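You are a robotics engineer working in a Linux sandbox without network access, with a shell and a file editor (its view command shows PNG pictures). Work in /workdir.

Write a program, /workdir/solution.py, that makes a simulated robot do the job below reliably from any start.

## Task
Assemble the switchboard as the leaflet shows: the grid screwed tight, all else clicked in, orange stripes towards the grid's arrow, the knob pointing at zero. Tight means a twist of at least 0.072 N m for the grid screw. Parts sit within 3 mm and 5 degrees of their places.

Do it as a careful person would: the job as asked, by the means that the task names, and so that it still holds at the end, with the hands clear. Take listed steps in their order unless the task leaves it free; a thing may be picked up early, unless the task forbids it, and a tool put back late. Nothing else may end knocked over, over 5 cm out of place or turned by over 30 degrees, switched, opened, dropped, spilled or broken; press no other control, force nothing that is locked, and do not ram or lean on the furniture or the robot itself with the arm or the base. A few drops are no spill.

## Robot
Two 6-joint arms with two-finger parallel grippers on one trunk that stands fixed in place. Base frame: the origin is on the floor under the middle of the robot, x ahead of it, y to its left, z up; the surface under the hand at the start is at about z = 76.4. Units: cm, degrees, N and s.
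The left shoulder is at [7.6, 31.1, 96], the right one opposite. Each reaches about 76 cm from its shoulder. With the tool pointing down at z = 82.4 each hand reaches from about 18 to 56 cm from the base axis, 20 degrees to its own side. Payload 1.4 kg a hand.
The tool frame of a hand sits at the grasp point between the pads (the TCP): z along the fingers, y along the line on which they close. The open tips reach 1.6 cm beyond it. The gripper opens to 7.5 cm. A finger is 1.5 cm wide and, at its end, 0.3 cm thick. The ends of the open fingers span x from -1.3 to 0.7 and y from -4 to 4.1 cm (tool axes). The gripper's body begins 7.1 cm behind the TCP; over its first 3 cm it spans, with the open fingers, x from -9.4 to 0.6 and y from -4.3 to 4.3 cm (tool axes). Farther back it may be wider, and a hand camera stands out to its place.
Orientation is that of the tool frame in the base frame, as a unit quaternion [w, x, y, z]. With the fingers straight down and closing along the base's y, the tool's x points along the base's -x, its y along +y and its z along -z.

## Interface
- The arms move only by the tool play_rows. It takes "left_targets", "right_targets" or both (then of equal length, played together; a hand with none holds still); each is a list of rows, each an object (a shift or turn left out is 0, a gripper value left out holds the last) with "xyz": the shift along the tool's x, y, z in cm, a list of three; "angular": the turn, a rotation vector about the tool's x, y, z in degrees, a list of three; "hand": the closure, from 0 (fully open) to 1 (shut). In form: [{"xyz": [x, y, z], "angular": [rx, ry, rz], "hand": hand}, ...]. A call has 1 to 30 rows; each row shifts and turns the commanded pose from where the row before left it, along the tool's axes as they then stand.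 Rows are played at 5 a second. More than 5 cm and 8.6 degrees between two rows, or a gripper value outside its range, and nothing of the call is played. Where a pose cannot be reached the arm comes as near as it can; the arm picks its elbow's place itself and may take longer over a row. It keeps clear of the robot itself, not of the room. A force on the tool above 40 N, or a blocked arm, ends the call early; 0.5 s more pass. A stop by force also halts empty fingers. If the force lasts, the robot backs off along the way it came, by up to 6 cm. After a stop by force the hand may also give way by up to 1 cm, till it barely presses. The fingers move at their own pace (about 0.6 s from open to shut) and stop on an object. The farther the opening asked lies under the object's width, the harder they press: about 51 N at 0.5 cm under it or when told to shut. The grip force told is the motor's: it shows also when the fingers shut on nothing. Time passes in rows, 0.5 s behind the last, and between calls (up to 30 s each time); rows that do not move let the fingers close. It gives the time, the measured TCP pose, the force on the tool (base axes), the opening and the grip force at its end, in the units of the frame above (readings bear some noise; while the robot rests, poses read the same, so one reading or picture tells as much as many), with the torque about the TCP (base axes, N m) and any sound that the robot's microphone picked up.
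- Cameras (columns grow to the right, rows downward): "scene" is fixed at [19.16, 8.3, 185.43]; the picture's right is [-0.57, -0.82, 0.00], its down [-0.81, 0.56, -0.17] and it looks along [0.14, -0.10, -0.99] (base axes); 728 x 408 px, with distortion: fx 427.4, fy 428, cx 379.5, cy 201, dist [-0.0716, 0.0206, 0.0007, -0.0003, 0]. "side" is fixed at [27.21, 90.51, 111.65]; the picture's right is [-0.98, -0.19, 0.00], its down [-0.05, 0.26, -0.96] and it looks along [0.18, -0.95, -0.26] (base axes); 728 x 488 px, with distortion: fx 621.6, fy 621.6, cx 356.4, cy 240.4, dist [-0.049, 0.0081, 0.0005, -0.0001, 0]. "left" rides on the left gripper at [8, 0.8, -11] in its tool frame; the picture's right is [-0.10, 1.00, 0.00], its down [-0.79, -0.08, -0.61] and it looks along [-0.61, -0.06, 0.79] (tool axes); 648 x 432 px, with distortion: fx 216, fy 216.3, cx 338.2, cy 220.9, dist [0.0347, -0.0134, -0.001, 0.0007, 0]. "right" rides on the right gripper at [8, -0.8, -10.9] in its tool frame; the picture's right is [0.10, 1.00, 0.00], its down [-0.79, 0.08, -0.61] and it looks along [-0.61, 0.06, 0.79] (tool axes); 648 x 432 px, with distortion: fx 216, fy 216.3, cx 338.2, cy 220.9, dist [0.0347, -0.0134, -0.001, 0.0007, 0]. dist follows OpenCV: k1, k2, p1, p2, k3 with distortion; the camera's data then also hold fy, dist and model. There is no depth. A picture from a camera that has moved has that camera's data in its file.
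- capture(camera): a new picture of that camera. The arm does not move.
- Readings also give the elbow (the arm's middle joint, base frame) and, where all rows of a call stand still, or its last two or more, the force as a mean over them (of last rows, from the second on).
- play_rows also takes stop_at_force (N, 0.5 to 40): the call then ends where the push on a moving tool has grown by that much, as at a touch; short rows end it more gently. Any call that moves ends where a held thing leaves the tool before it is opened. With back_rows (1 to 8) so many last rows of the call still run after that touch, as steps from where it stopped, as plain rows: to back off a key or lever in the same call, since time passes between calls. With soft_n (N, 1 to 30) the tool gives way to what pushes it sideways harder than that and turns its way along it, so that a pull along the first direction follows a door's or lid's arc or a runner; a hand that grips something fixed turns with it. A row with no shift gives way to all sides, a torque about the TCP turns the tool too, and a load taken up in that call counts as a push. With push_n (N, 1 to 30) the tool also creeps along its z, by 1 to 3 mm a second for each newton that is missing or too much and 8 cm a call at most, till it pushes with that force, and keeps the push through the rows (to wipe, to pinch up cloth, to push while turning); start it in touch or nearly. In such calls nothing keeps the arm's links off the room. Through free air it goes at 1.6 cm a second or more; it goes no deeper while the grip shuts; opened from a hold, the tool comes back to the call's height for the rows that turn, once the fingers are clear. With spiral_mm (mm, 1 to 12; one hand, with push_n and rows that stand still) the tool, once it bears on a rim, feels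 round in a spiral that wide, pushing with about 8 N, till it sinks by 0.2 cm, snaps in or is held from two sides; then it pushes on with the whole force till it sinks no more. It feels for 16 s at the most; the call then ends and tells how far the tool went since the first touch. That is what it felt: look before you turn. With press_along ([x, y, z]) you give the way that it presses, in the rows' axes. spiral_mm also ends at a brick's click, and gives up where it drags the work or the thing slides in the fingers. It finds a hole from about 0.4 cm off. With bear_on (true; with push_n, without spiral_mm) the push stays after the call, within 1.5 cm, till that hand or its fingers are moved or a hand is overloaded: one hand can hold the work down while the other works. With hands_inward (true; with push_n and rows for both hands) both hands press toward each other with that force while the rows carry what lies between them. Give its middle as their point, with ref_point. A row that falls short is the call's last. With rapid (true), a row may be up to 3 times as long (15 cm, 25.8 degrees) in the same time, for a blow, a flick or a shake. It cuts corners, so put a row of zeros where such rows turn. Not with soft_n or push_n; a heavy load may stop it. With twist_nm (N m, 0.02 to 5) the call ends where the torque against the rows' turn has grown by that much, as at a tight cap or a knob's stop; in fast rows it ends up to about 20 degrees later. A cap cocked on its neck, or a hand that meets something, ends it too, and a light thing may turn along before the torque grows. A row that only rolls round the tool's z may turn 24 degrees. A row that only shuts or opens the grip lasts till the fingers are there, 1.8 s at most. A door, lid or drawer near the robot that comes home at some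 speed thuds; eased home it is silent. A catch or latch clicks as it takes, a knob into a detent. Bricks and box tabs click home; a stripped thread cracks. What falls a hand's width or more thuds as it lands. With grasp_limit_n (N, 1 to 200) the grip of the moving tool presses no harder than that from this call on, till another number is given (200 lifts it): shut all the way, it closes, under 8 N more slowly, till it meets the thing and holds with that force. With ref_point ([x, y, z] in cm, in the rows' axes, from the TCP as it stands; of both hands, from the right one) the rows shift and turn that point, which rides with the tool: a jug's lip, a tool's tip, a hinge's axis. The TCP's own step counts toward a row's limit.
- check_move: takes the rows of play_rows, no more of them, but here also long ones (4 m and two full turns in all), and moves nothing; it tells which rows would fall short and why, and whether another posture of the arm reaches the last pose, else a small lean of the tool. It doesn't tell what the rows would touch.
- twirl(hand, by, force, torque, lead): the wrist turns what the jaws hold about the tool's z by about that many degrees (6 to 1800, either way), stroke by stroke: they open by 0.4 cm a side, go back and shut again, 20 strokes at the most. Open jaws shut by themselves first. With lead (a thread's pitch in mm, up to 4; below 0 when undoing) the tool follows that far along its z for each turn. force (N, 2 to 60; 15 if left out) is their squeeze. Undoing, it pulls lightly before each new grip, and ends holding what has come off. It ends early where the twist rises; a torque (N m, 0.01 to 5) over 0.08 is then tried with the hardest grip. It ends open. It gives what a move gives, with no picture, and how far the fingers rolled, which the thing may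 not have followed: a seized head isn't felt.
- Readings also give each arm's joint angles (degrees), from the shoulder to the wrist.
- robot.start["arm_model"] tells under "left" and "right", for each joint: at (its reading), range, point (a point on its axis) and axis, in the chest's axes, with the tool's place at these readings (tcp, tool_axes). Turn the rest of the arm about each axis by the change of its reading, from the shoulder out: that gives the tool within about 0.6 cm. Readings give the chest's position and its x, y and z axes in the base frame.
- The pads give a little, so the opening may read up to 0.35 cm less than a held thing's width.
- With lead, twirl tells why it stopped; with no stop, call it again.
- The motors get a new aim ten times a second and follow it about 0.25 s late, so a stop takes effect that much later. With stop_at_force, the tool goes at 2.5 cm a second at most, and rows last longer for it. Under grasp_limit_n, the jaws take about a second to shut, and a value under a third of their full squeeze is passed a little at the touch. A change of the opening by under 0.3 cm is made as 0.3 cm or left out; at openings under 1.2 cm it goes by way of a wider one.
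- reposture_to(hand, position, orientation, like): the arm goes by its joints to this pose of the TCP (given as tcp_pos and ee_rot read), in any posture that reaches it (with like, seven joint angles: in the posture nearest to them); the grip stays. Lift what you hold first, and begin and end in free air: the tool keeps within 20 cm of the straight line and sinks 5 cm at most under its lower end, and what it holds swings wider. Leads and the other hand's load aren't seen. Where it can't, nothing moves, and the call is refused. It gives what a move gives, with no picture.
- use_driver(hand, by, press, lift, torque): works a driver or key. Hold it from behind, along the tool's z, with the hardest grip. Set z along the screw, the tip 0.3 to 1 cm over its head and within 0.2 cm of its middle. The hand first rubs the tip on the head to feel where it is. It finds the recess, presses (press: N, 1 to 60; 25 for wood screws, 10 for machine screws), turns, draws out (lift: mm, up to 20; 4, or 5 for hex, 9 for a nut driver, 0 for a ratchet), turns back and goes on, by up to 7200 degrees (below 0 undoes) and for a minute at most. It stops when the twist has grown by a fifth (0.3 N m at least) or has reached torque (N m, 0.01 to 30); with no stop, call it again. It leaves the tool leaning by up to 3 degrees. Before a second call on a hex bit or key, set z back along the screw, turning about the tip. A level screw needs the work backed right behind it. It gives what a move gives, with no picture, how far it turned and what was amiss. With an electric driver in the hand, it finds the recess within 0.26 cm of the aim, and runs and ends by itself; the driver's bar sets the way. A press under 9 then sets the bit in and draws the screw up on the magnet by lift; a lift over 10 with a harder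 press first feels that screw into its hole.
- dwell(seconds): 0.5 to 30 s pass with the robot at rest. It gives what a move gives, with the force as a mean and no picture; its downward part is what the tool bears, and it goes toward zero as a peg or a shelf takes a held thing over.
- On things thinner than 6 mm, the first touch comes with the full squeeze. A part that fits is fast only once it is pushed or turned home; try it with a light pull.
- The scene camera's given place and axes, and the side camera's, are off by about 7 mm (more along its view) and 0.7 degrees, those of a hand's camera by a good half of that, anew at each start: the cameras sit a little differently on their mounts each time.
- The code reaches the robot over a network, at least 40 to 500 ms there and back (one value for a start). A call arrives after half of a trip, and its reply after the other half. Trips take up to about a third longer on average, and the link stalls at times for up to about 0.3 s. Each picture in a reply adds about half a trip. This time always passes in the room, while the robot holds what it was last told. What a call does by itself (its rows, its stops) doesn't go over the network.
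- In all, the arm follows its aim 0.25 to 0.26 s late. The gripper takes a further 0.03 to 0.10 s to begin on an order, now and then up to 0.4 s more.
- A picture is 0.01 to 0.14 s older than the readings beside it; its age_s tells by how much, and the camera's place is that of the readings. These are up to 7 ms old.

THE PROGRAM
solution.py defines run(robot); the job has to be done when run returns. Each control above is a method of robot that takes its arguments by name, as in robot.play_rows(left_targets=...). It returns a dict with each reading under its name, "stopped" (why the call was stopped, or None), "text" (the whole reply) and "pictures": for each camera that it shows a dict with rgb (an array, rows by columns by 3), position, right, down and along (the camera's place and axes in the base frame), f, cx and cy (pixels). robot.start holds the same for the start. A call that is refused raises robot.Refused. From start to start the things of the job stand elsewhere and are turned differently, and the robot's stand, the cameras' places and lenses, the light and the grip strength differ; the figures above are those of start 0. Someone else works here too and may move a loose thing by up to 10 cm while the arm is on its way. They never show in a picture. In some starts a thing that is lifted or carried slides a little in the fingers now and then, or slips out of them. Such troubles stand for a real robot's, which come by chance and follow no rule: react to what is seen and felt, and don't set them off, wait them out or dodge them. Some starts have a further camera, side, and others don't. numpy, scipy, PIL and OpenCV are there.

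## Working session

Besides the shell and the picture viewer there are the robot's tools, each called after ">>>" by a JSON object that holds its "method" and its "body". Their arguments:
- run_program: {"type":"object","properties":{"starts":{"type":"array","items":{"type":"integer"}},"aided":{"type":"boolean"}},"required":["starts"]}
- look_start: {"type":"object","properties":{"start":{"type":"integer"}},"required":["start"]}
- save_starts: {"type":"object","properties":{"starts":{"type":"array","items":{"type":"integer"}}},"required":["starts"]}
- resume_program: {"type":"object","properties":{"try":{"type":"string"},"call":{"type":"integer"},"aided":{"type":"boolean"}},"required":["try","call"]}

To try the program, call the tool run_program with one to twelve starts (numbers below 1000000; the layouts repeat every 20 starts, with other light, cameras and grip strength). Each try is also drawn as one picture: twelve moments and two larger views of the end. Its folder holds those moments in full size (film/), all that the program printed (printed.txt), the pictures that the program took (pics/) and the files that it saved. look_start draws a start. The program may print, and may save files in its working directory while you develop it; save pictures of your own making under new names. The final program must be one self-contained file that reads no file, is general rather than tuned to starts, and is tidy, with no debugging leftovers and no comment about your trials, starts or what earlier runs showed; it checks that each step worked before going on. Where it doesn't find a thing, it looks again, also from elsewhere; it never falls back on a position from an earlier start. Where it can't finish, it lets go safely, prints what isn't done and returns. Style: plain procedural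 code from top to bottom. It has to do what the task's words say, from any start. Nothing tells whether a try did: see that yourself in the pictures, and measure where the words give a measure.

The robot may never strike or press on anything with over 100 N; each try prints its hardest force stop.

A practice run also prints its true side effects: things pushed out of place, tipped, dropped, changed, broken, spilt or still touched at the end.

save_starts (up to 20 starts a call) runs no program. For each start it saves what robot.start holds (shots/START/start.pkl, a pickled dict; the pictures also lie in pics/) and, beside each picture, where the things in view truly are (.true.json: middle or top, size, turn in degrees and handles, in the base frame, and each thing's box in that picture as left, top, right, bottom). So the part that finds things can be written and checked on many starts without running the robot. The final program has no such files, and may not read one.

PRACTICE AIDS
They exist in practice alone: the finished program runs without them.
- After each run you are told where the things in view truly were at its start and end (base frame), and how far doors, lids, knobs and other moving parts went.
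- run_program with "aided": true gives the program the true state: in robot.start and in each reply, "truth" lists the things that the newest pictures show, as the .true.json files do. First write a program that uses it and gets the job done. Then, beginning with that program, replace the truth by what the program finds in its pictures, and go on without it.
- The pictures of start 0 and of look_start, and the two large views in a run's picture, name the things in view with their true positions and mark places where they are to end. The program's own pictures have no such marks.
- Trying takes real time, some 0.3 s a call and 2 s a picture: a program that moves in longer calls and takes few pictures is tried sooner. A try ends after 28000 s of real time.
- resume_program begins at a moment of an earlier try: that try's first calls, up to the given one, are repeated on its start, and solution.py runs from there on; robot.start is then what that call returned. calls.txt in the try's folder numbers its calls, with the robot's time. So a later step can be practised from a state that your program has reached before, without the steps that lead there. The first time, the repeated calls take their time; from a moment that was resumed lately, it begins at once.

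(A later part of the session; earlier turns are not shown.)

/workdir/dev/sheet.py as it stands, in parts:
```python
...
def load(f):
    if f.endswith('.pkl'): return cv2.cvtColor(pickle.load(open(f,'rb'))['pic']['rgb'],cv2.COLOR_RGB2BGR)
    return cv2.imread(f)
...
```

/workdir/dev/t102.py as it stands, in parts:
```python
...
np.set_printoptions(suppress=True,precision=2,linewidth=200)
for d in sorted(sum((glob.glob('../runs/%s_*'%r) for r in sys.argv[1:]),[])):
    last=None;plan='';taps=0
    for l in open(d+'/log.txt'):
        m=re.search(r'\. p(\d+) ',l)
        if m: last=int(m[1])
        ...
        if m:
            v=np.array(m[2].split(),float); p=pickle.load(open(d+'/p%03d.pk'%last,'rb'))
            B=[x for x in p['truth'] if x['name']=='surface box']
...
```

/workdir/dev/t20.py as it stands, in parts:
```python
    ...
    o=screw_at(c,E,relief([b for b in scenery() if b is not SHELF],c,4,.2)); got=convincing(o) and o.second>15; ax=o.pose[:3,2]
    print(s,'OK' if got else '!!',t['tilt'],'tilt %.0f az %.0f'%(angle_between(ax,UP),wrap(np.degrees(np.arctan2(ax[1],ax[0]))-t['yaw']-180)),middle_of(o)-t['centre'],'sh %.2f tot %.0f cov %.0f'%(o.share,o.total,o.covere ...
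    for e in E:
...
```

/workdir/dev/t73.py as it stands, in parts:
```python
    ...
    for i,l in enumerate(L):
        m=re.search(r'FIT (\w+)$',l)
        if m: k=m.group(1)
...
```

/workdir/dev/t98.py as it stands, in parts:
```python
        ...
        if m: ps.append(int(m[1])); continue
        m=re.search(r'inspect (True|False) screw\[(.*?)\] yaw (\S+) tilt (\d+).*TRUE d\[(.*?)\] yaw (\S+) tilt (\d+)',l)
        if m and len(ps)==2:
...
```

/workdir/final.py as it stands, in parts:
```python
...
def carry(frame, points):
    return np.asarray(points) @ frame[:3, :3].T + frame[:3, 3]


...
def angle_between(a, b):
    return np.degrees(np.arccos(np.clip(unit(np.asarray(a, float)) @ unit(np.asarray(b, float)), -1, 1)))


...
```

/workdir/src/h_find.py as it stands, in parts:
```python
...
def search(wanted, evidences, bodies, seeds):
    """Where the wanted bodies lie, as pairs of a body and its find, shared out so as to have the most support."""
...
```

View /workdir/v/t.png

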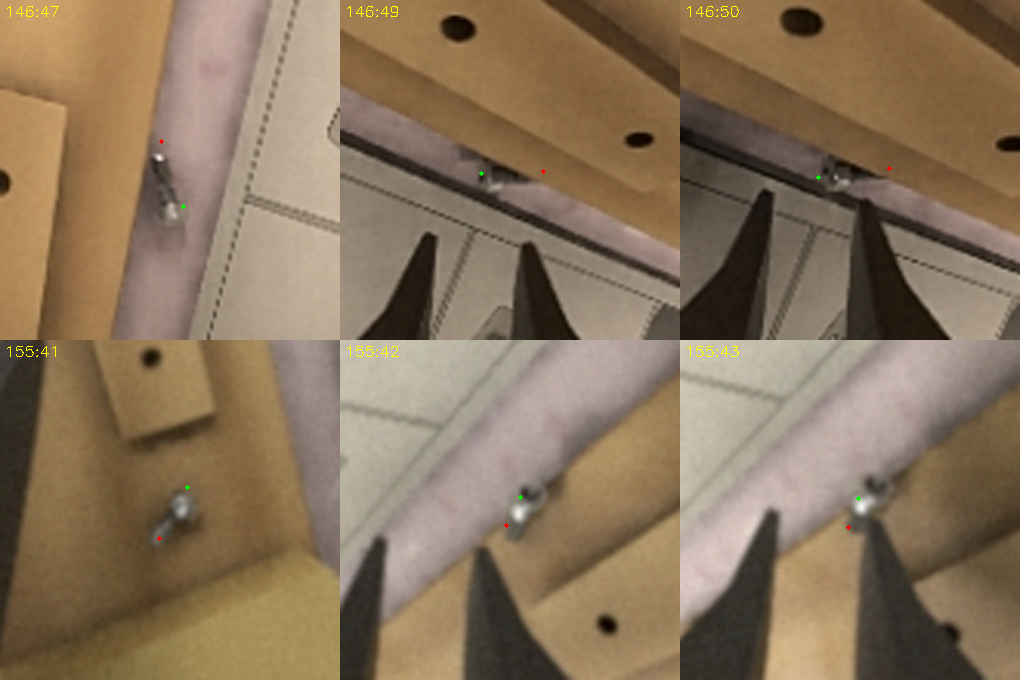

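```bash
cd /workdir/dev; cat > t105.py <<'E'
import sys,re,glob,pickle
from env import *
np.set_printoptions(suppress=True,precision=2,linewidth=200)
for d in sorted(sum((glob.glob('../runs/%s_*'%r) for r in sys.argv[1:]),[])):
    last=None;plan='';kind=''
    for l in open(d+'/log.txt'):
        m=re.search(r'\. p(\d+) ',l)
        if m: last=int(m[1])
        m=re.search(r'FIT (\w+)$',l)
        if m: kind=m[1]
        if 'inspect True screw' in l: at=np.array(re.search(r'\[(.*?)\]',l)[1].split(','),float)
        if re.search(r'plan (left|right)',l): plan=re.search(r'(HOME|stage).*pad \[.*?\]',l)[0]; first=last
        m=re.search(r'take (\w+) w ([\d.]+) g ([\d.]+)',l)
        if m and kind=='screw' and last>first:
            p=pickle.load(open(d+'/p%03d.pk'%last,'rb')); S=min((t[1] for t in p['things'] if t[0]=='screw'),key=lambda P:norm(carry(P,(0,0,.8))-at))
            T=p['tool']; tilt=angle_between(S[:3,2],UP)
            if tilt<20: continue
            sk=np.degrees(np.arcsin(abs(T[:3,1]@S[:3,2]))); pitch=np.degrees(np.arcsin(-T[2,0])); roll=np.degrees(np.arcsin(T[2,1]))
            if 'stage' in plan or m[1]=='False': print(d[-12:],'p%d'%last,at,'tilt %.0f'%tilt,re.sub(' +',' ',plan),'| skew %.0f pitch %.0f roll %.0f toward tip %d'%(sk,pitch,roll,T[:3,2]@S[:3,2]*(1)<-S[2,2]*.8),m[1],m[2])
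E
python3 t105.py 036 040 046 047 | cut -c1-190
```

```text
s/036_start0 p60 [36.8 -5.9 77.6] tilt 79 stage cost 5.1 tilt 4 hold 84 w0.8 open 2.4 pad [0.15 1.35] | skew 0 pitch -5 roll 0 toward tip 0 True 0.78
s/036_start1 p48 [62.9  3.2 76.8] tilt 75 stage cost 9.1 tilt 45 hold 120 w0.8 open 1.7 pad [0.52 1.42] | skew 19 pitch 45 roll -0 toward tip 0 True 0.8
/036_start15 p36 [ 72.4 -16.4  77.1] tilt 64 stage cost 11.9 tilt 48 hold 112 w0.8 open 2.4 pad [0.52 1.42] | skew 62 pitch 48 roll -0 toward tip 1 True 0.26
/036_start15 p41 [40.8  3.9 77.6] tilt 79 stage cost 5.3 tilt 5 hold 84 w0.8 open 2.4 pad [0.15 1.35] | skew 1 pitch 5 roll 0 toward tip 0 True 0.76
/036_start15 p55 [ 68.2 -25.8  77.6] tilt 79 stage cost 7.5 tilt 41 hold 120 w0.8 open 2.4 pad [0.52 1.42] | skew 0 pitch 41 roll -0 toward tip 0 True 0.82
/036_start19 p37 [55.7  3.8 77.3] tilt 180 stage cost 8.3 tilt 36 hold 144 w0.3 open 1.2 pad [0.52 1.42] | skew 0 pitch 36 roll 0 toward tip 0 True 0.23
/036_start19 p43 [38.1 22.3 77.5] tilt 81 stage cost 5.3 tilt 1 hold 80 w0.8 open 2.4 pad [0.15 1.35] | skew 0 pitch 1 roll -0 toward tip 1 True 0.76
/036_start19 p47 [44.3 17.5 79.3] tilt 79 HOME cost 1.5 tilt 55 hold 24 w0.8 open 2.4 pad [0.52 1.42] | skew 1 pitch 55 roll 1 toward tip 1 False 2.39
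/036_start19 p70 [57.3 -1.7 76.8] tilt 76 stage cost 7.2 tilt 32 hold 44 w0.8 open 2.4 pad [0.52 1.42] | skew 0 pitch 32 roll -0 toward tip 1 True 0.76
/036_start19 p74 [43.1 -3.1 77.7] tilt 75 HOME cost 1.6 tilt 47 hold 28 w0.8 open 3.4 pad [0.52 1.42] | skew 0 pitch 47 roll -0 toward tip 1 False 3.42
s/036_start8 p38 [ 62.5 -14.7  77.3] tilt 179 stage cost 19.0 tilt 31 hold 148 w0.3 open 2.0 pad [0.1 1.08] | skew 0 pitch 31 roll 0 toward tip 0 True 0.26
s/036_start8 p43 [34.  -1.4 77.6] tilt 76 stage cost 16.6 tilt 0 hold 76 w0.8 open 2.4 pad [0.4 1.22] | skew 0 pitch 0 roll -0 toward tip 1 True 0.77
s/036_start8 p48 [31.4 -1.4 77.6] tilt 78 stage cost 16.6 tilt 6 hold 72 w0.8 open 2.4 pad [0.15 1.35] | skew 0 pitch 6 roll 0 toward tip 1 True 0.77
s/036_start8 p53 [33.8 -1.5 77.7] tilt 76 stage cost 16.6 tilt 0 hold 76 w0.8 open 2.4 pad [0.4 1.22] | skew 0 pitch 0 roll -0 toward tip 1 True 0.78
s/036_start8 p58 [31.3  1.5 77.6] tilt 74 stage cost 16.6 tilt 2 hold 76 w0.8 open 2.4 pad [0.4 1.22] | skew 0 pitch -2 roll -0 toward tip 1 True 0.77
s/036_start8 p63 [31.   1.5 77.7] tilt 73 stage cost 16.6 tilt 3 hold 76 w0.8 open 2.4 pad [0.4 1.22] | skew 0 pitch -3 roll 0 toward tip 1 True 0.77
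s/036_start8 p68 [31.2  1.7 77.6] tilt 74 stage cost 16.6 tilt 1 hold 76 w0.8 open 2.4 pad [0.4 1.22] | skew 0 pitch -1 roll 0 toward tip 1 True 0.26
s/036_start8 p73 [30.7  1.9 77.7] tilt 73 stage cost 16.6 tilt 3 hold 76 w0.8 open 2.4 pad [0.4 1.22] | skew 0 pitch -3 roll -0 toward tip 1 True 0.76
s/036_start8 p78 [34.  -1.7 77.7] tilt 76 stage cost 16.6 tilt 1 hold 76 w0.8 open 2.4 pad [0.4 1.22] | skew 0 pitch 0 roll -0 toward tip 1 True 0.77
s/036_start8 p83 [34.  -1.6 77.7] tilt 77 stage cost 16.7 tilt 1 hold 76 w0.8 open 2.4 pad [0.4 1.22] | skew 0 pitch 1 roll -0 toward tip 1 True 0.77
s/036_start8 p88 [ 63.4 -21.6  77.1] tilt 111 stage cost 17.5 tilt 35 hold 76 w0.8 open 2.4 pad [0.52 1.42] | skew 0 pitch 35 roll 0 toward tip 1 True 0.78
s/036_start8 p93 [ 31.  -26.9  77.6] tilt 74 stage cost 16.8 tilt 2 hold 76 w0.8 open 2.4 pad [0.4 1.22] | skew 0 pitch -2 roll -0 toward tip 1 True 0.77
s/036_start8 p98 [ 31.2 -27.   77.7] tilt 75 stage cost 16.8 tilt 1 hold 76 w0.8 open 2.4 pad [0.4 1.22] | skew 0 pitch -1 roll -0 toward tip 1 True 0.25
s/036_start8 p103 [ 30.5 -27.2  77.7] tilt 74 stage cost 16.8 tilt 2 hold 76 w0.8 open 2.4 pad [0.4 1.22] | skew 0 pitch -2 roll 0 toward tip 1 True 0.76
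s/036_start8 p108 [ 31.1 -26.9  77.7] tilt 75 stage cost 16.8 tilt 1 hold 76 w0.8 open 2.4 pad [0.4 1.22] | skew 0 pitch -1 roll -0 toward tip 1 True 0.76
s/036_start8 p113 [ 31.1 -27.1  77.7] tilt 75 stage cost 16.8 tilt 1 hold 76 w0.8 open 2.4 pad [0.4 1.22] | skew 0 pitch -1 roll -0 toward tip 1 True 0.77
s/036_start8 p118 [ 31.1 -26.8  77.7] tilt 73 stage cost 16.8 tilt 2 hold 76 w0.8 open 2.4 pad [0.4 1.22] | skew 0 pitch -3 roll 0 toward tip 1 True 0.77
s/036_start8 p123 [ 31.3 -27.   77.7] tilt 75 stage cost 16.8 tilt 1 hold 76 w0.8 open 2.4 pad [0.4 1.22] | skew 0 pitch -1 roll -0 toward tip 1 True 0.77
s/036_start8 p128 [ 31.2 -26.9  77.7] tilt 75 stage cost 16.8 tilt 0 hold 76 w0.8 open 2.4 pad [0.4 1.22] | skew 0 pitch -1 roll -0 toward tip 1 True 0.76
s/036_start8 p133 [ 31.1 -27.   77.7] tilt 74 stage cost 16.8 tilt 2 hold 76 w0.8 open 2.4 pad [0.4 1.22] | skew 0 pitch -3 roll 0 toward tip 1 True 0.77
s/036_start9 p52 [35.3 16.3 77.6] tilt 79 stage cost 5.4 tilt 5 hold 84 w0.8 open 2.4 pad [0.15 1.35] | skew 0 pitch -5 roll 0 toward tip 0 True 0.77
s/036_start9 p56 [35.7 16.6 77.6] tilt 77 HOME cost 2.1 tilt 49 hold 28 w0.8 open 2.4 pad [0.52 1.42] | skew 0 pitch 49 roll -0 toward tip 1 False 2.36
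s/036_start9 p96 [67.5 -3.4 77.2] tilt 49 HOME cost 2.3 tilt 49 hold 0 w0.8 open 2.4 pad [0.4 1.22] | skew 0 pitch 47 roll 11 toward tip 1 False 2.4
/040_start10 p38 [ 64.2 -19.   77.1] tilt 113 stage cost 5.3 tilt 41 hold 72 w0.8 open 1.7 pad [0.52 1.42] | skew 0 pitch 41 roll 0 toward tip 1 True 0.78
/040_start10 p65 [ 62.4 -26.3  77.6] tilt 77 stage cost 6.3 tilt 15 hold 76 w0.8 open 1.7 pad [0.52 1.42] | skew 0 pitch 1 roll -15 toward tip 1 True 0.78
/040_start11 p45 [53.7 -5.5 77.6] tilt 80 HOME cost 2.6 tilt 44 hold 36 w0.8 open 2.4 pad [0.52 1.42] | skew 0 pitch 45 roll 0 toward tip 1 False 2.41
/040_start11 p49 [55.4  0.8 77.6] tilt 78 stage cost 6.6 tilt 34 hold 112 w0.8 open 2.4 pad [0.52 1.42] | skew 0 pitch 34 roll -0 toward tip 0 True 0.76
/040_start12 p45 [61.4 -5.3 77.6] tilt 78 stage cost 6.9 tilt 38 hold 116 w0.8 open 2.4 pad [0.52 1.42] | skew 0 pitch 38 roll -0 toward tip 0 True 0.75
/040_start13 p45 [57.1 -5.2 78.1] tilt 35 HOME cost 1.3 tilt 35 hold 0 w0.8 open 2.4 pad [0.1 1.08] | skew 0 pitch 35 roll -0 toward tip 1 False 2.4
/040_start13 p51 [58.5 13.4 77.7] tilt 76 stage cost 12.1 tilt 20 hold 56 w0.3 open 1.2 pad [0.52 1.42] | skew 73 pitch 20 roll -0 toward tip 1 False 0.0
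/040_start16 p38 [ 56.1 -21.1  77.7] tilt 76 stage cost 5.1 tilt 24 hold 100 w0.8 open 2.4 pad [0.15 1.35] | skew 0 pitch 24 roll 0 toward tip 0 True 0.78
/040_start16 p49 [ 52.6 -23.6  77.6] tilt 75 stage cost 5.5 tilt 17 hold 92 w0.8 open 2.4 pad [0.15 1.35] | skew 0 pitch 17 roll -0 toward tip 0 False 2.38
/040_start16 p53 [ 52.6 -23.6  77.6] tilt 75 stage cost 5.7 tilt 21 hold 96 w0.8 open 2.4 pad [0.15 1.35] | skew 0 pitch 21 roll -0 toward tip 0 True 0.78
s/040_start6 p38 [63.1 -5.  77.3] tilt 179 stage cost 7.2 tilt 43 hold 136 w0.3 open 2.0 pad [0.4 1.22] | skew 0 pitch 43 roll 0 toward tip 1 True 0.24
046_start121 p50 [62.7  3.2 76.8] tilt 74 stage cost 8.7 tilt 33 hold 88 w0.8 open 1.7 pad [0.52 1.42] | skew 0 pitch 14 roll -29 toward tip 0 False 1.7
046_start121 p55 [62.7  3.  76.8] tilt 77 stage cost 9.1 tilt 42 hold 116 w0.8 open 1.7 pad [0.52 1.42] | skew 0 pitch 39 roll -15 toward tip 0 True 0.74
046_start123 p49 [ 61.9 -10.2  77.3] tilt 178 stage cost 8.1 tilt 47 hold 132 w0.3 open 2.0 pad [0.4 1.22] | skew 0 pitch 47 roll -1 toward tip 1 True 0.27
046_start125 p37 [ 59.3 -14.4  77.6] tilt 75 stage cost 6.9 tilt 16 hold 68 w0.8 open 1.7 pad [0.33 1.42] | skew 0 pitch 7 roll 15 toward tip 1 True 0.77
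046_start126 p39 [62.8 -1.6 76.7] tilt 78 stage cost 11.0 tilt 39 hold 40 w0.8 open 1.7 pad [0.4 1.22] | skew 71 pitch 39 roll -1 toward tip 1 False 1.69
046_start126 p43 [62.7 -1.6 76.8] tilt 77 stage cost 12.0 tilt 38 hold 40 w0.8 open 1.7 pad [0.4 1.22] | skew 78 pitch 38 roll -0 toward tip 0 False 1.74
046_start126 p48 [62.8 -1.7 76.8] tilt 77 stage cost 11.3 tilt 38 hold 116 w0.8 open 1.7 pad [0.4 1.22] | skew 77 pitch 38 roll -1 toward tip 1 False 1.74
046_start126 p53 [62.8 -1.6 76.7] tilt 77 stage cost 11.6 tilt 38 hold 40 w0.8 open 1.7 pad [0.4 1.22] | skew 75 pitch 38 roll -1 toward tip 1 False 1.74
046_start126 p58 [62.8 -1.6 76.8] tilt 78 stage cost 11.8 tilt 38 hold 40 w0.8 open 1.7 pad [0.4 1.22] | skew 75 pitch 38 roll -1 toward tip 1 False 1.66
046_start126 p62 [63.1 -5.1 77.3] tilt 179 stage cost 8.0 tilt 39 hold 140 w0.3 open 2.0 pad [0.4 1.22] | skew 0 pitch 40 roll 1 toward tip 1 True 0.23
046_start128 p40 [ 63.4 -21.8  77.1] tilt 113 stage cost 6.0 tilt 37 hold 76 w0.8 open 1.7 pad [0.33 1.42] | skew 0 pitch 37 roll -0 toward tip 1 True 0.78
046_start128 p45 [30.9  1.2 77.5] tilt 80 stage cost 5.5 tilt 4 hold 76 w0.8 open 2.4 pad [0.15 1.35] | skew 0 pitch 4 roll -0 toward tip 1 True 0.76
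046_start128 p50 [31.  -0.2 77.6] tilt 76 stage cost 5.4 tilt 9 hold 68 w0.8 open 2.4 pad [0.4 1.22] | skew 0 pitch 8 roll -0 toward tip 1 True 0.76
046_start128 p55 [31.2  1.5 77.5] tilt 80 stage cost 5.4 tilt 8 hold 72 w0.8 open 2.4 pad [0.15 1.35] | skew 0 pitch 8 roll 0 toward tip 1 True 0.76
046_start128 p67 [ 62.5 -14.6  77.2] tilt 179 stage cost 9.3 tilt 39 hold 140 w0.3 open 2.0 pad [0.4 1.22] | skew 0 pitch 39 roll 1 toward tip 1 True 0.25
046_start129 p45 [66.9 -4.  77.2] tilt 34 stage cost 11.7 tilt 50 hold 16 w0.8 open 2.4 pad [0.33 1.42] | skew 32 pitch 50 roll -0 toward tip 1 True 0.8
046_start130 p37 [ 64.2 -19.   76.9] tilt 99 stage cost 7.8 tilt 35 hold 64 w0.3 open 1.2 pad [0.33 1.42] | skew 0 pitch 35 roll 0 toward tip 1 True 0.23
046_start130 p49 [ 62.3 -26.5  77.5] tilt 79 stage cost 10.1 tilt 9 hold 88 w0.8 open 1.7 pad [0.15 1.35] | skew 35 pitch -9 roll 0 toward tip 0 True 0.78
046_start130 p54 [32.6  1.6 77.5] tilt 78 stage cost 6.5 tilt 11 hold 68 w0.8 open 2.4 pad [0.15 1.35] | skew 0 pitch 10 roll -0 toward tip 1 True 0.78
046_start131 p38 [55.4  0.5 77.7] tilt 74 stage cost 6.7 tilt 30 hold 104 w0.8 open 2.4 pad [0.15 1.35] | skew 0 pitch 30 roll 0 toward tip 0 True 0.74
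046_start132 p47 [61.3 -5.2 77.6] tilt 76 stage cost 8.4 tilt 35 hold 108 w0.8 open 1.7 pad [0.52 1.42] | skew 0 pitch 31 roll 15 toward tip 0 False 1.72
046_start132 p51 [61.  -4.4 77.6] tilt 76 stage cost 7.7 tilt 36 hold 112 w0.8 open 2.4 pad [0.4 1.22] | skew 0 pitch 35 roll -0 toward tip 0 False 2.41
046_start132 p55 [63.3 -3.7 76.7] tilt 77 stage cost 13.7 tilt 35 hold 112 w0.8 open 2.4 pad [0.52 1.42] | skew 70 pitch 36 roll 0 toward tip 1 True 1.55
046_start135 p60 [ 68.3 -25.5  77.5] tilt 76 stage cost 8.6 tilt 40 hold 116 w0.8 open 2.4 pad [0.33 1.42] | skew 0 pitch 40 roll -0 toward tip 0 True 0.72
046_start136 p42 [ 52.5 -23.8  77.6] tilt 78 stage cost 6.6 tilt 17 hold 96 w0.8 open 2.4 pad [0.15 1.35] | skew 0 pitch 18 roll -0 toward tip 0 True 0.74
046_start136 p47 [38.7  8.5 77.6] tilt 84 stage cost 5.4 tilt 4 hold 80 w0.8 open 2.4 pad [0.15 1.35] | skew 0 pitch 4 roll -0 toward tip 1 True 0.77
046_start136 p59 [ 56.1 -21.   77.6] tilt 77 stage cost 7.1 tilt 3 hold 80 w0.8 open 2.4 pad [0.4 1.22] | skew 0 pitch -3 roll 0 toward tip 0 True 0.77
046_start136 p64 [43.2  1.7 77.6] tilt 79 stage cost 6.4 tilt 20 hold 100 w0.8 open 2.4 pad [0.33 1.42] | skew 0 pitch 20 roll -0 toward tip 0 True 0.7
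046_start139 p38 [55.7  3.9 77.2] tilt 180 stage cost 8.4 tilt 44 hold 136 w0.3 open 1.2 pad [0.4 1.22] | skew 0 pitch 44 roll 0 toward tip 1 True 0.26
047_start141 p48 [62.8  3.5 76.8] tilt 76 stage cost 11.9 tilt 47 hold 28 w0.8 open 1.7 pad [0.52 1.42] | skew 61 pitch 48 roll -1 toward tip 1 True 0.27
047_start141 p53 [ 34.9 -14.9  77.6] tilt 76 stage cost 6.2 tilt 3 hold 80 w0.8 open 2.4 pad [0.4 1.22] | skew 0 pitch 4 roll -0 toward tip 0 True 0.75
047_start143 p48 [ 62.1 -10.3  77.3] tilt 178 stage cost 7.8 tilt 42 hold 136 w0.3 open 2.0 pad [0.4 1.22] | skew 0 pitch 42 roll 0 toward tip 1 True 0.27
047_start143 p53 [ 33.1 -12.   78.1] tilt 175 stage cost 8.1 tilt 24 hold 152 w0.3 open 2.0 pad [0.1 1.08] | skew 0 pitch -23 roll 3 toward tip 0 True 0.78
047_start143 p58 [31.9 17.9 77.7] tilt 78 stage cost 6.3 tilt 2 hold 76 w0.8 open 2.4 pad [0.4 1.22] | skew 0 pitch -1 roll 0 toward tip 1 True 0.74
047_start146 p38 [63.1 -5.3 77.3] tilt 178 stage cost 8.0 tilt 42 hold 136 w0.3 open 2.0 pad [0.4 1.22] | skew 0 pitch 42 roll 0 toward tip 1 True 0.24
047_start146 p50 [62.8 -1.9 76.7] tilt 79 stage cost 11.6 tilt 35 hold 44 w0.8 open 1.7 pad [0.33 1.42] | skew 78 pitch 36 roll -0 toward tip 0 False 1.7
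047_start146 p58 [64.  -1.3 77.1] tilt 40 stage cost 8.2 tilt 39 hold 60 w0.8 open 2.4 pad [0.15 1.35] | skew 0 pitch 25 roll 28 toward tip 0 False 2.4
047_start146 p62 [64.3 -0.7 77.1] tilt 44 stage cost 9.5 tilt 38 hold 60 w0.8 open 2.4 pad [-0.33 1.4 ] | skew 0 pitch 22 roll 29 toward tip 0 False 2.4
047_start148 p40 [ 63.3 -22.   77.1] tilt 114 stage cost 6.0 tilt 38 hold 76 w0.8 open 1.7 pad [0.33 1.42] | skew 0 pitch 38 roll -0 toward tip 1 True 0.78
047_start148 p45 [30.8  1.2 77.6] tilt 81 stage cost 5.5 tilt 13 hold 68 w0.8 open 2.4 pad [0.15 1.35] | skew 0 pitch 13 roll -0 toward tip 1 True 0.78
047_start148 p58 [ 62.4 -14.7  77.3] tilt 180 stage cost 8.4 tilt 44 hold 136 w0.3 open 1.2 pad [0.4 1.22] | skew 0 pitch 44 roll 0 toward tip 1 True 0.27
047_start149 p44 [66.9 -3.9 77.2] tilt 36 stage cost 12.0 tilt 48 hold 12 w0.8 open 2.4 pad [0.33 1.42] | skew 33 pitch 49 roll -0 toward tip 1 True 0.8
047_start149 p49 [ 44.2 -10.2  77.7] tilt 76 stage cost 5.7 tilt 4 hold 80 w0.8 open 2.4 pad [0.4 1.22] | skew 0 pitch -4 roll 0 toward tip 0 True 0.77
047_start150 p37 [ 64.1 -19.1  76.9] tilt 95 stage cost 7.5 tilt 35 hold 60 w0.8 open 1.7 pad [0.52 1.42] | skew 5 pitch 36 roll 0 toward tip 1 True 0.76
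047_start150 p49 [ 62.2 -26.5  77.6] tilt 77 stage cost 7.9 tilt 15 hold 72 w0.8 open 1.7 pad [0.33 1.42] | skew 0 pitch 4 roll -14 toward tip 1 True 0.76
047_start150 p54 [32.7  1.4 77.5] tilt 80 stage cost 6.5 tilt 8 hold 72 w0.8 open 2.4 pad [0.15 1.35] | skew 0 pitch 8 roll 0 toward tip 1 True 0.76
047_start151 p39 [55.5  0.3 77.7] tilt 77 stage cost 6.6 tilt 31 hold 108 w0.8 open 2.4 pad [0.4 1.22] | skew 0 pitch 31 roll -0 toward tip 0 True 0.72
047_start152 p37 [61.3 -5.1 77.6] tilt 76 stage cost 7.3 tilt 36 hold 112 w0.8 open 2.4 pad [0.33 1.42] | skew 0 pitch 36 roll 0 toward tip 0 True 0.76
047_start155 p43 [ 72.  -16.7  77.7] tilt 64 stage cost 9.2 tilt 40 hold 52 w0.8 open 1.7 pad [0.52 1.42] | skew 0 pitch 3 roll -39 toward tip 1 False 1.69
047_start155 p49 [ 73.7 -14.3  77. ] tilt 50 HOME cost 5.1 tilt 42 hold 24 w0.8 open 1.7 pad [-0.33 1.4 ] | skew 0 pitch 5 roll -41 toward tip 1 False 1.69
047_start155 p53 [ 73.7 -13.6  77.1] tilt 43 HOME cost 7.1 tilt 43 hold 28 w0.8 open 1.7 pad [0.4 1.22] | skew 0 pitch 11 roll 41 toward tip 1 False 1.69
047_start155 p107 [ 68.2 -25.9  77.6] tilt 77 stage cost 7.5 tilt 43 hold 120 w0.8 open 2.4 pad [0.33 1.42] | skew 0 pitch 43 roll -0 toward tip 0 True 0.74
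047_start159 p55 [55.3  4.9 77.3] tilt 179 stage cost 8.8 tilt 43 hold 136 w0.3 open 1.2 pad [0.4 1.22] | skew 0 pitch 43 roll -0 toward tip 1 True 0.22
```

```bash
cd /workdir; ./fn clearance hand_points gaps obstacles scenery; grep -n "FINGER\|PALM_POINTS\|CAMERA_POINTS" src/*.py | cut -c1-220; grep -n "screw" src/b_models.py
```

```text
def clearance(hand, tools, opening, bodies, load=None, most=1.5):
    """For each tool pose, the least gap between the hand with its load and the bodies, less the berth."""
    points, berth = hand_points(hand, opening)
    if load is not None:
        carried = carry(load.grip, along_edges(load.shape.pieces, 2.5)[::1 + len(load.shape.pieces) // 4])
        points, berth = np.vstack([points, carried]), np.r_[berth, np.zeros(len(carried))]
    least = []
    for batch in np.array_split(tools, 1 + len(tools) // 200):
        placed = points @ np.swapaxes(batch[:, :3, :3], 1, 2) + batch[:, None, :3, 3]
        least.append((gaps(placed.reshape(-1, 3), bodies, most).reshape(len(batch), -1) - berth).min(1))
    return np.concatenate(least)

def hand_points(hand, opening):
    """Points all over the hand, and the berth that each wants: it grows away from the fingertips."""
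    finger = FINGER_POINTS + (0, opening / 2, 0)
    points = np.vstack([finger, finger * (1, -1, 1), PALM_POINTS, carry(hand.mount, CAMERA_POINTS)])
    return points, 0.055 * norm(points[:, [0, 2]] - (0, 1.6), axis=1) - 0.03

def gaps(points, bodies, most=4.0):
    """Each point's distance from the nearest body, up to a limit."""
    result = np.full(len(points), most)
    low, high = points.min(0) - most, points.max(0) + most
    for body in bodies:
        shape, middle = body.shape, middle_of(body)
        if norm(middle - np.clip(middle, low, high)) > shape.radius:
            continue
        local = (points - body.pose[:3, 3]) @ body.pose[:3, :3]
        near = np.flatnonzero(np.maximum(shape.low - local, local - shape.high).max(1) < result)
        if len(near):
            heights = shape.planes[:, :3] @ local[near].T.astype(np.float32) + shape.planes[:, 3:]
            result[near] = np.minimum(result[near], np.maximum.reduceat(heights, shape.first).min(0))
    return result

def obstacles(*but):
    return scenery(but + tuple(hand.held for hand in world.hands))

def scenery(but=()):
    """All that is known to lie or stand about."""
    things = [thing for thing in world.things if not thing.lost and thing not in but]
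    return things + [TABLE, SHELF] + [Record(shape=SURROUNDINGS, pose=board.pose) for board in world.things[:1]]

src/b_models.py:93:FINGER_OUTLINE = np.array([(-3.6, 0, -2.78), (-2.88, 0, -1.6), (-1.74, 0, 0.17), (-1.05, 0, 0.94), (-0.44, 0, 1.61),
src/b_models.py:104:FINGERS = [finger_shape(1), finger_shape(-1)]
src/e_track.py:145:                                              for finger, side in zip(FINGERS, (1, -1))]
src/e_track.py:255:    parts = [(a + (b - a) * share, b - a) for a, b in zip(FINGER_OUTLINE[:-1], FINGER_OUTLINE[1:])
src/g_ways.py:14:FINGER_POINTS = np.vstack([along_edges(FINGERS[0].pieces[:1], 0.7), along_edges(FINGERS[0].pieces[1:], 2.0)])
src/g_ways.py:15:PALM_POINTS = np.vstack([lattice(np.linspace(-9.6, 1, 7), np.linspace(-5, 5, 7), [-6.2]),
src/g_ways.py:17:CAMERA_POINTS = lattice((-1.6, 0, 1.6), (-1.6, 0, 1.6), (0.2, -3.2))
src/g_ways.py:43:    finger = FINGER_POINTS + (0, opening / 2, 0)
src/g_ways.py:44:    points = np.vstack([finger, finger * (1, -1, 1), PALM_POINTS, carry(hand.mount, CAMERA_POINTS)])
src/j_plan.py:56:    outer, bulk = ConvexHull(points).vertices, np.vstack([PALM_POINTS[::3], carry(hand.mount, CAMERA_POINTS)])
60:    """A round piece of the screwdriver, from places along y and the radii there."""
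78:    screw=solid(disc(0, 0, 0.4, 1.2, 1.6, "steel"), disc(0, 0, 0.17, 0, 1.2, "steel")))
81:# The holes of the strip on the board in which the screws are packed.
```

```bash
cd /workdir/dev; cat t64.py; cat t98.py; cat t99.py; ls /tmp/*.pk* /tmp/t98* 2>/dev/null; ../fn along_edges finger_shape; sed -n 93,95p ../src/b_models.py; python3 -c "
from env import *
print(len(FINGER_POINTS),len(PALM_POINTS)); print(FINGER_POINTS[FINGER_POINTS[:,2]>0.9].round(2))"
```

```text
# screw planner check; upright screws are also tried as lying on the board
from t23 import *
import multiprocessing as mp
def job(n):
    true_world(n); box,grid=the('box')[0],the('grid')[0]; G=box.pose@flat(0,0,3.1); grid.pose=G; out=[]
    for part,y in zip(the('screw'),(7.8,-7.8)):
        seat=G@flat(0,y,-.2); o=''
        if part.pose[2,2]>.99 and y<0:
            R=turn((0,0,37*n))@turn((0,78,0)); part.pose=pose(np.r_[box.pose[:2,3]+(9.5,-11),77.6]-R@part.shape.middle,R); o='*'
        for k in range(4):
            p=plan_move(part,seat)
            if p is None: o+=' !!NONE'; break
            tl=angle_between((part.pose@p.grip)[:3,2],-UP)
            if p.home: o+=f" {p.hand.name[0]}{tl:.0f}>H{angle_between((seat@p.spin@p.grip)[:3,2],-UP):.0f}@{carry(p.hold,p.centre)[0]:.2f}L{angle_between(p.spin[:3,2],UP):.0f}c{p.cost:.1f}"; break
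            o+=f" {p.hand.name[0]}{tl:.0f}>"; part.pose=p.rest
        else: o+=' !!LOOP'
        part.pose=seat; out.append(o)
    return f'{n}'+'|'.join(out)
if __name__=='__main__': print(*mp.Pool(2).map(job,range(20)),sep=' ; ')
# t98.py TAG RUN.. : replay all screw inspections; errors against the logged truth
from t70 import *
import re
res={}
for run in sys.argv[2:]:
  for d in sorted(glob.glob(f'/workdir/runs/{run}_start*')):
    if not os.path.exists(d+'/log.txt'): continue
    ps=[]
    for l in open(d+'/log.txt'):
        m=re.search(r' \. p(\d+) ',l)
        if m: ps.append(int(m[1])); continue
        m=re.search(r'inspect (True|False) screw\[(.*?)\] yaw (\S+) tilt (\d+).*TRUE d\[(.*?)\] yaw (\S+) tilt (\d+)',l)
        if m and len(ps)==2:
            est=np.array(eval(m[2])); dd=np.array(m[5].split(),float); tr=est+dd
            if norm(dd)<2:
                views,thing=views_of(d,ps); it=iter(views); env.look_at=lambda *a,**k:next(it)
                ok=env.inspect(thing); b=carry(inv(world.things[0].pose),tr)
                res[d[14:],ps[0]]=(ok,tr-middle_of(thing),round(angle_between(thing.pose[:3,2],UP)),int(m[7]),wrap(np.degrees(np.arctan2(thing.pose[1,2],thing.pose[0,2]))-int(m[6])),b)
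        if 'afresh' not in l: ps=[]
pickle.dump(res,open(f'/tmp/insp_{sys.argv[1]}.pk','wb')); print(len(res))
import pickle,sys,numpy as np
np.set_printoptions(suppress=True,precision=2,linewidth=200)
a,b=(pickle.load(open(f'/tmp/insp_{t}.pk','rb')) for t in sys.argv[1:3])
for k in a:
    if a[k][0]!=b[k][0] or np.abs(a[k][1]-b[k][1]).max()>.04 or np.linalg.norm(b[k][1])>.3 or not b[k][0]: print(k,a[k][5].round(1),'true tilt',a[k][3],'|',*a[k][:3],round(a[k][4]),'|',*b[k][:3],round(b[k][4]))
/tmp/insp_new.pk
/tmp/insp_old.pk
def along_edges(pieces, spacing):
    points = [np.linspace(a, b, 2 + int(norm(b - a) / spacing)) for part in pieces for a, b in part.edges]
    return np.unique(np.vstack(points).round(2), axis=0)

def finger_shape(side):
    tip = [(0.79, 0, 1.36), (0.6, 0, 1.62), (0.75, 0.18, 1.45), (-0.44, 0, 1.62), (-0.44, 0.18, 1.5), (-1.74, 0, 0.17)]
    waist = [(0.82, 0, -1.4), (0.82, 0.66, -1.4), (-2.75, 0, -1.4), (-2.75, 0.66, -1.4)]
    heel = [(x, y, z) for x in (0.9, -5.8) for y in (0, 2.75) for z in (-6.3, -7.9)]
    return solid(*[piece(np.multiply(points, (1, side, 1)), "black") for points in (tip + waist, waist + heel)])

FINGER_OUTLINE = np.array([(-3.6, 0, -2.78), (-2.88, 0, -1.6), (-1.74, 0, 0.17), (-1.05, 0, 0.94), (-0.44, 0, 1.61),
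                           (0.58, 0.01, 1.62), (0.79, 0.19, 1.36), (0.81, 0.66, -1.4), (0.85, 1.87, -4.35)])

99 66
[[-0.87  0.    1.14]
 [-0.87  0.12  1.06]
 [-0.82  0.26  1.02]
 [-0.44  0.    1.62]
 [-0.44  0.18  1.5 ]
 [-0.23  0.26  1.02]
 [ 0.08  0.    1.62]
 [ 0.08  0.09  1.56]
 [ 0.16  0.18  1.48]
 [ 0.6   0.    1.62]
 [ 0.75  0.18  1.45]
 [ 0.79  0.    1.36]]
```

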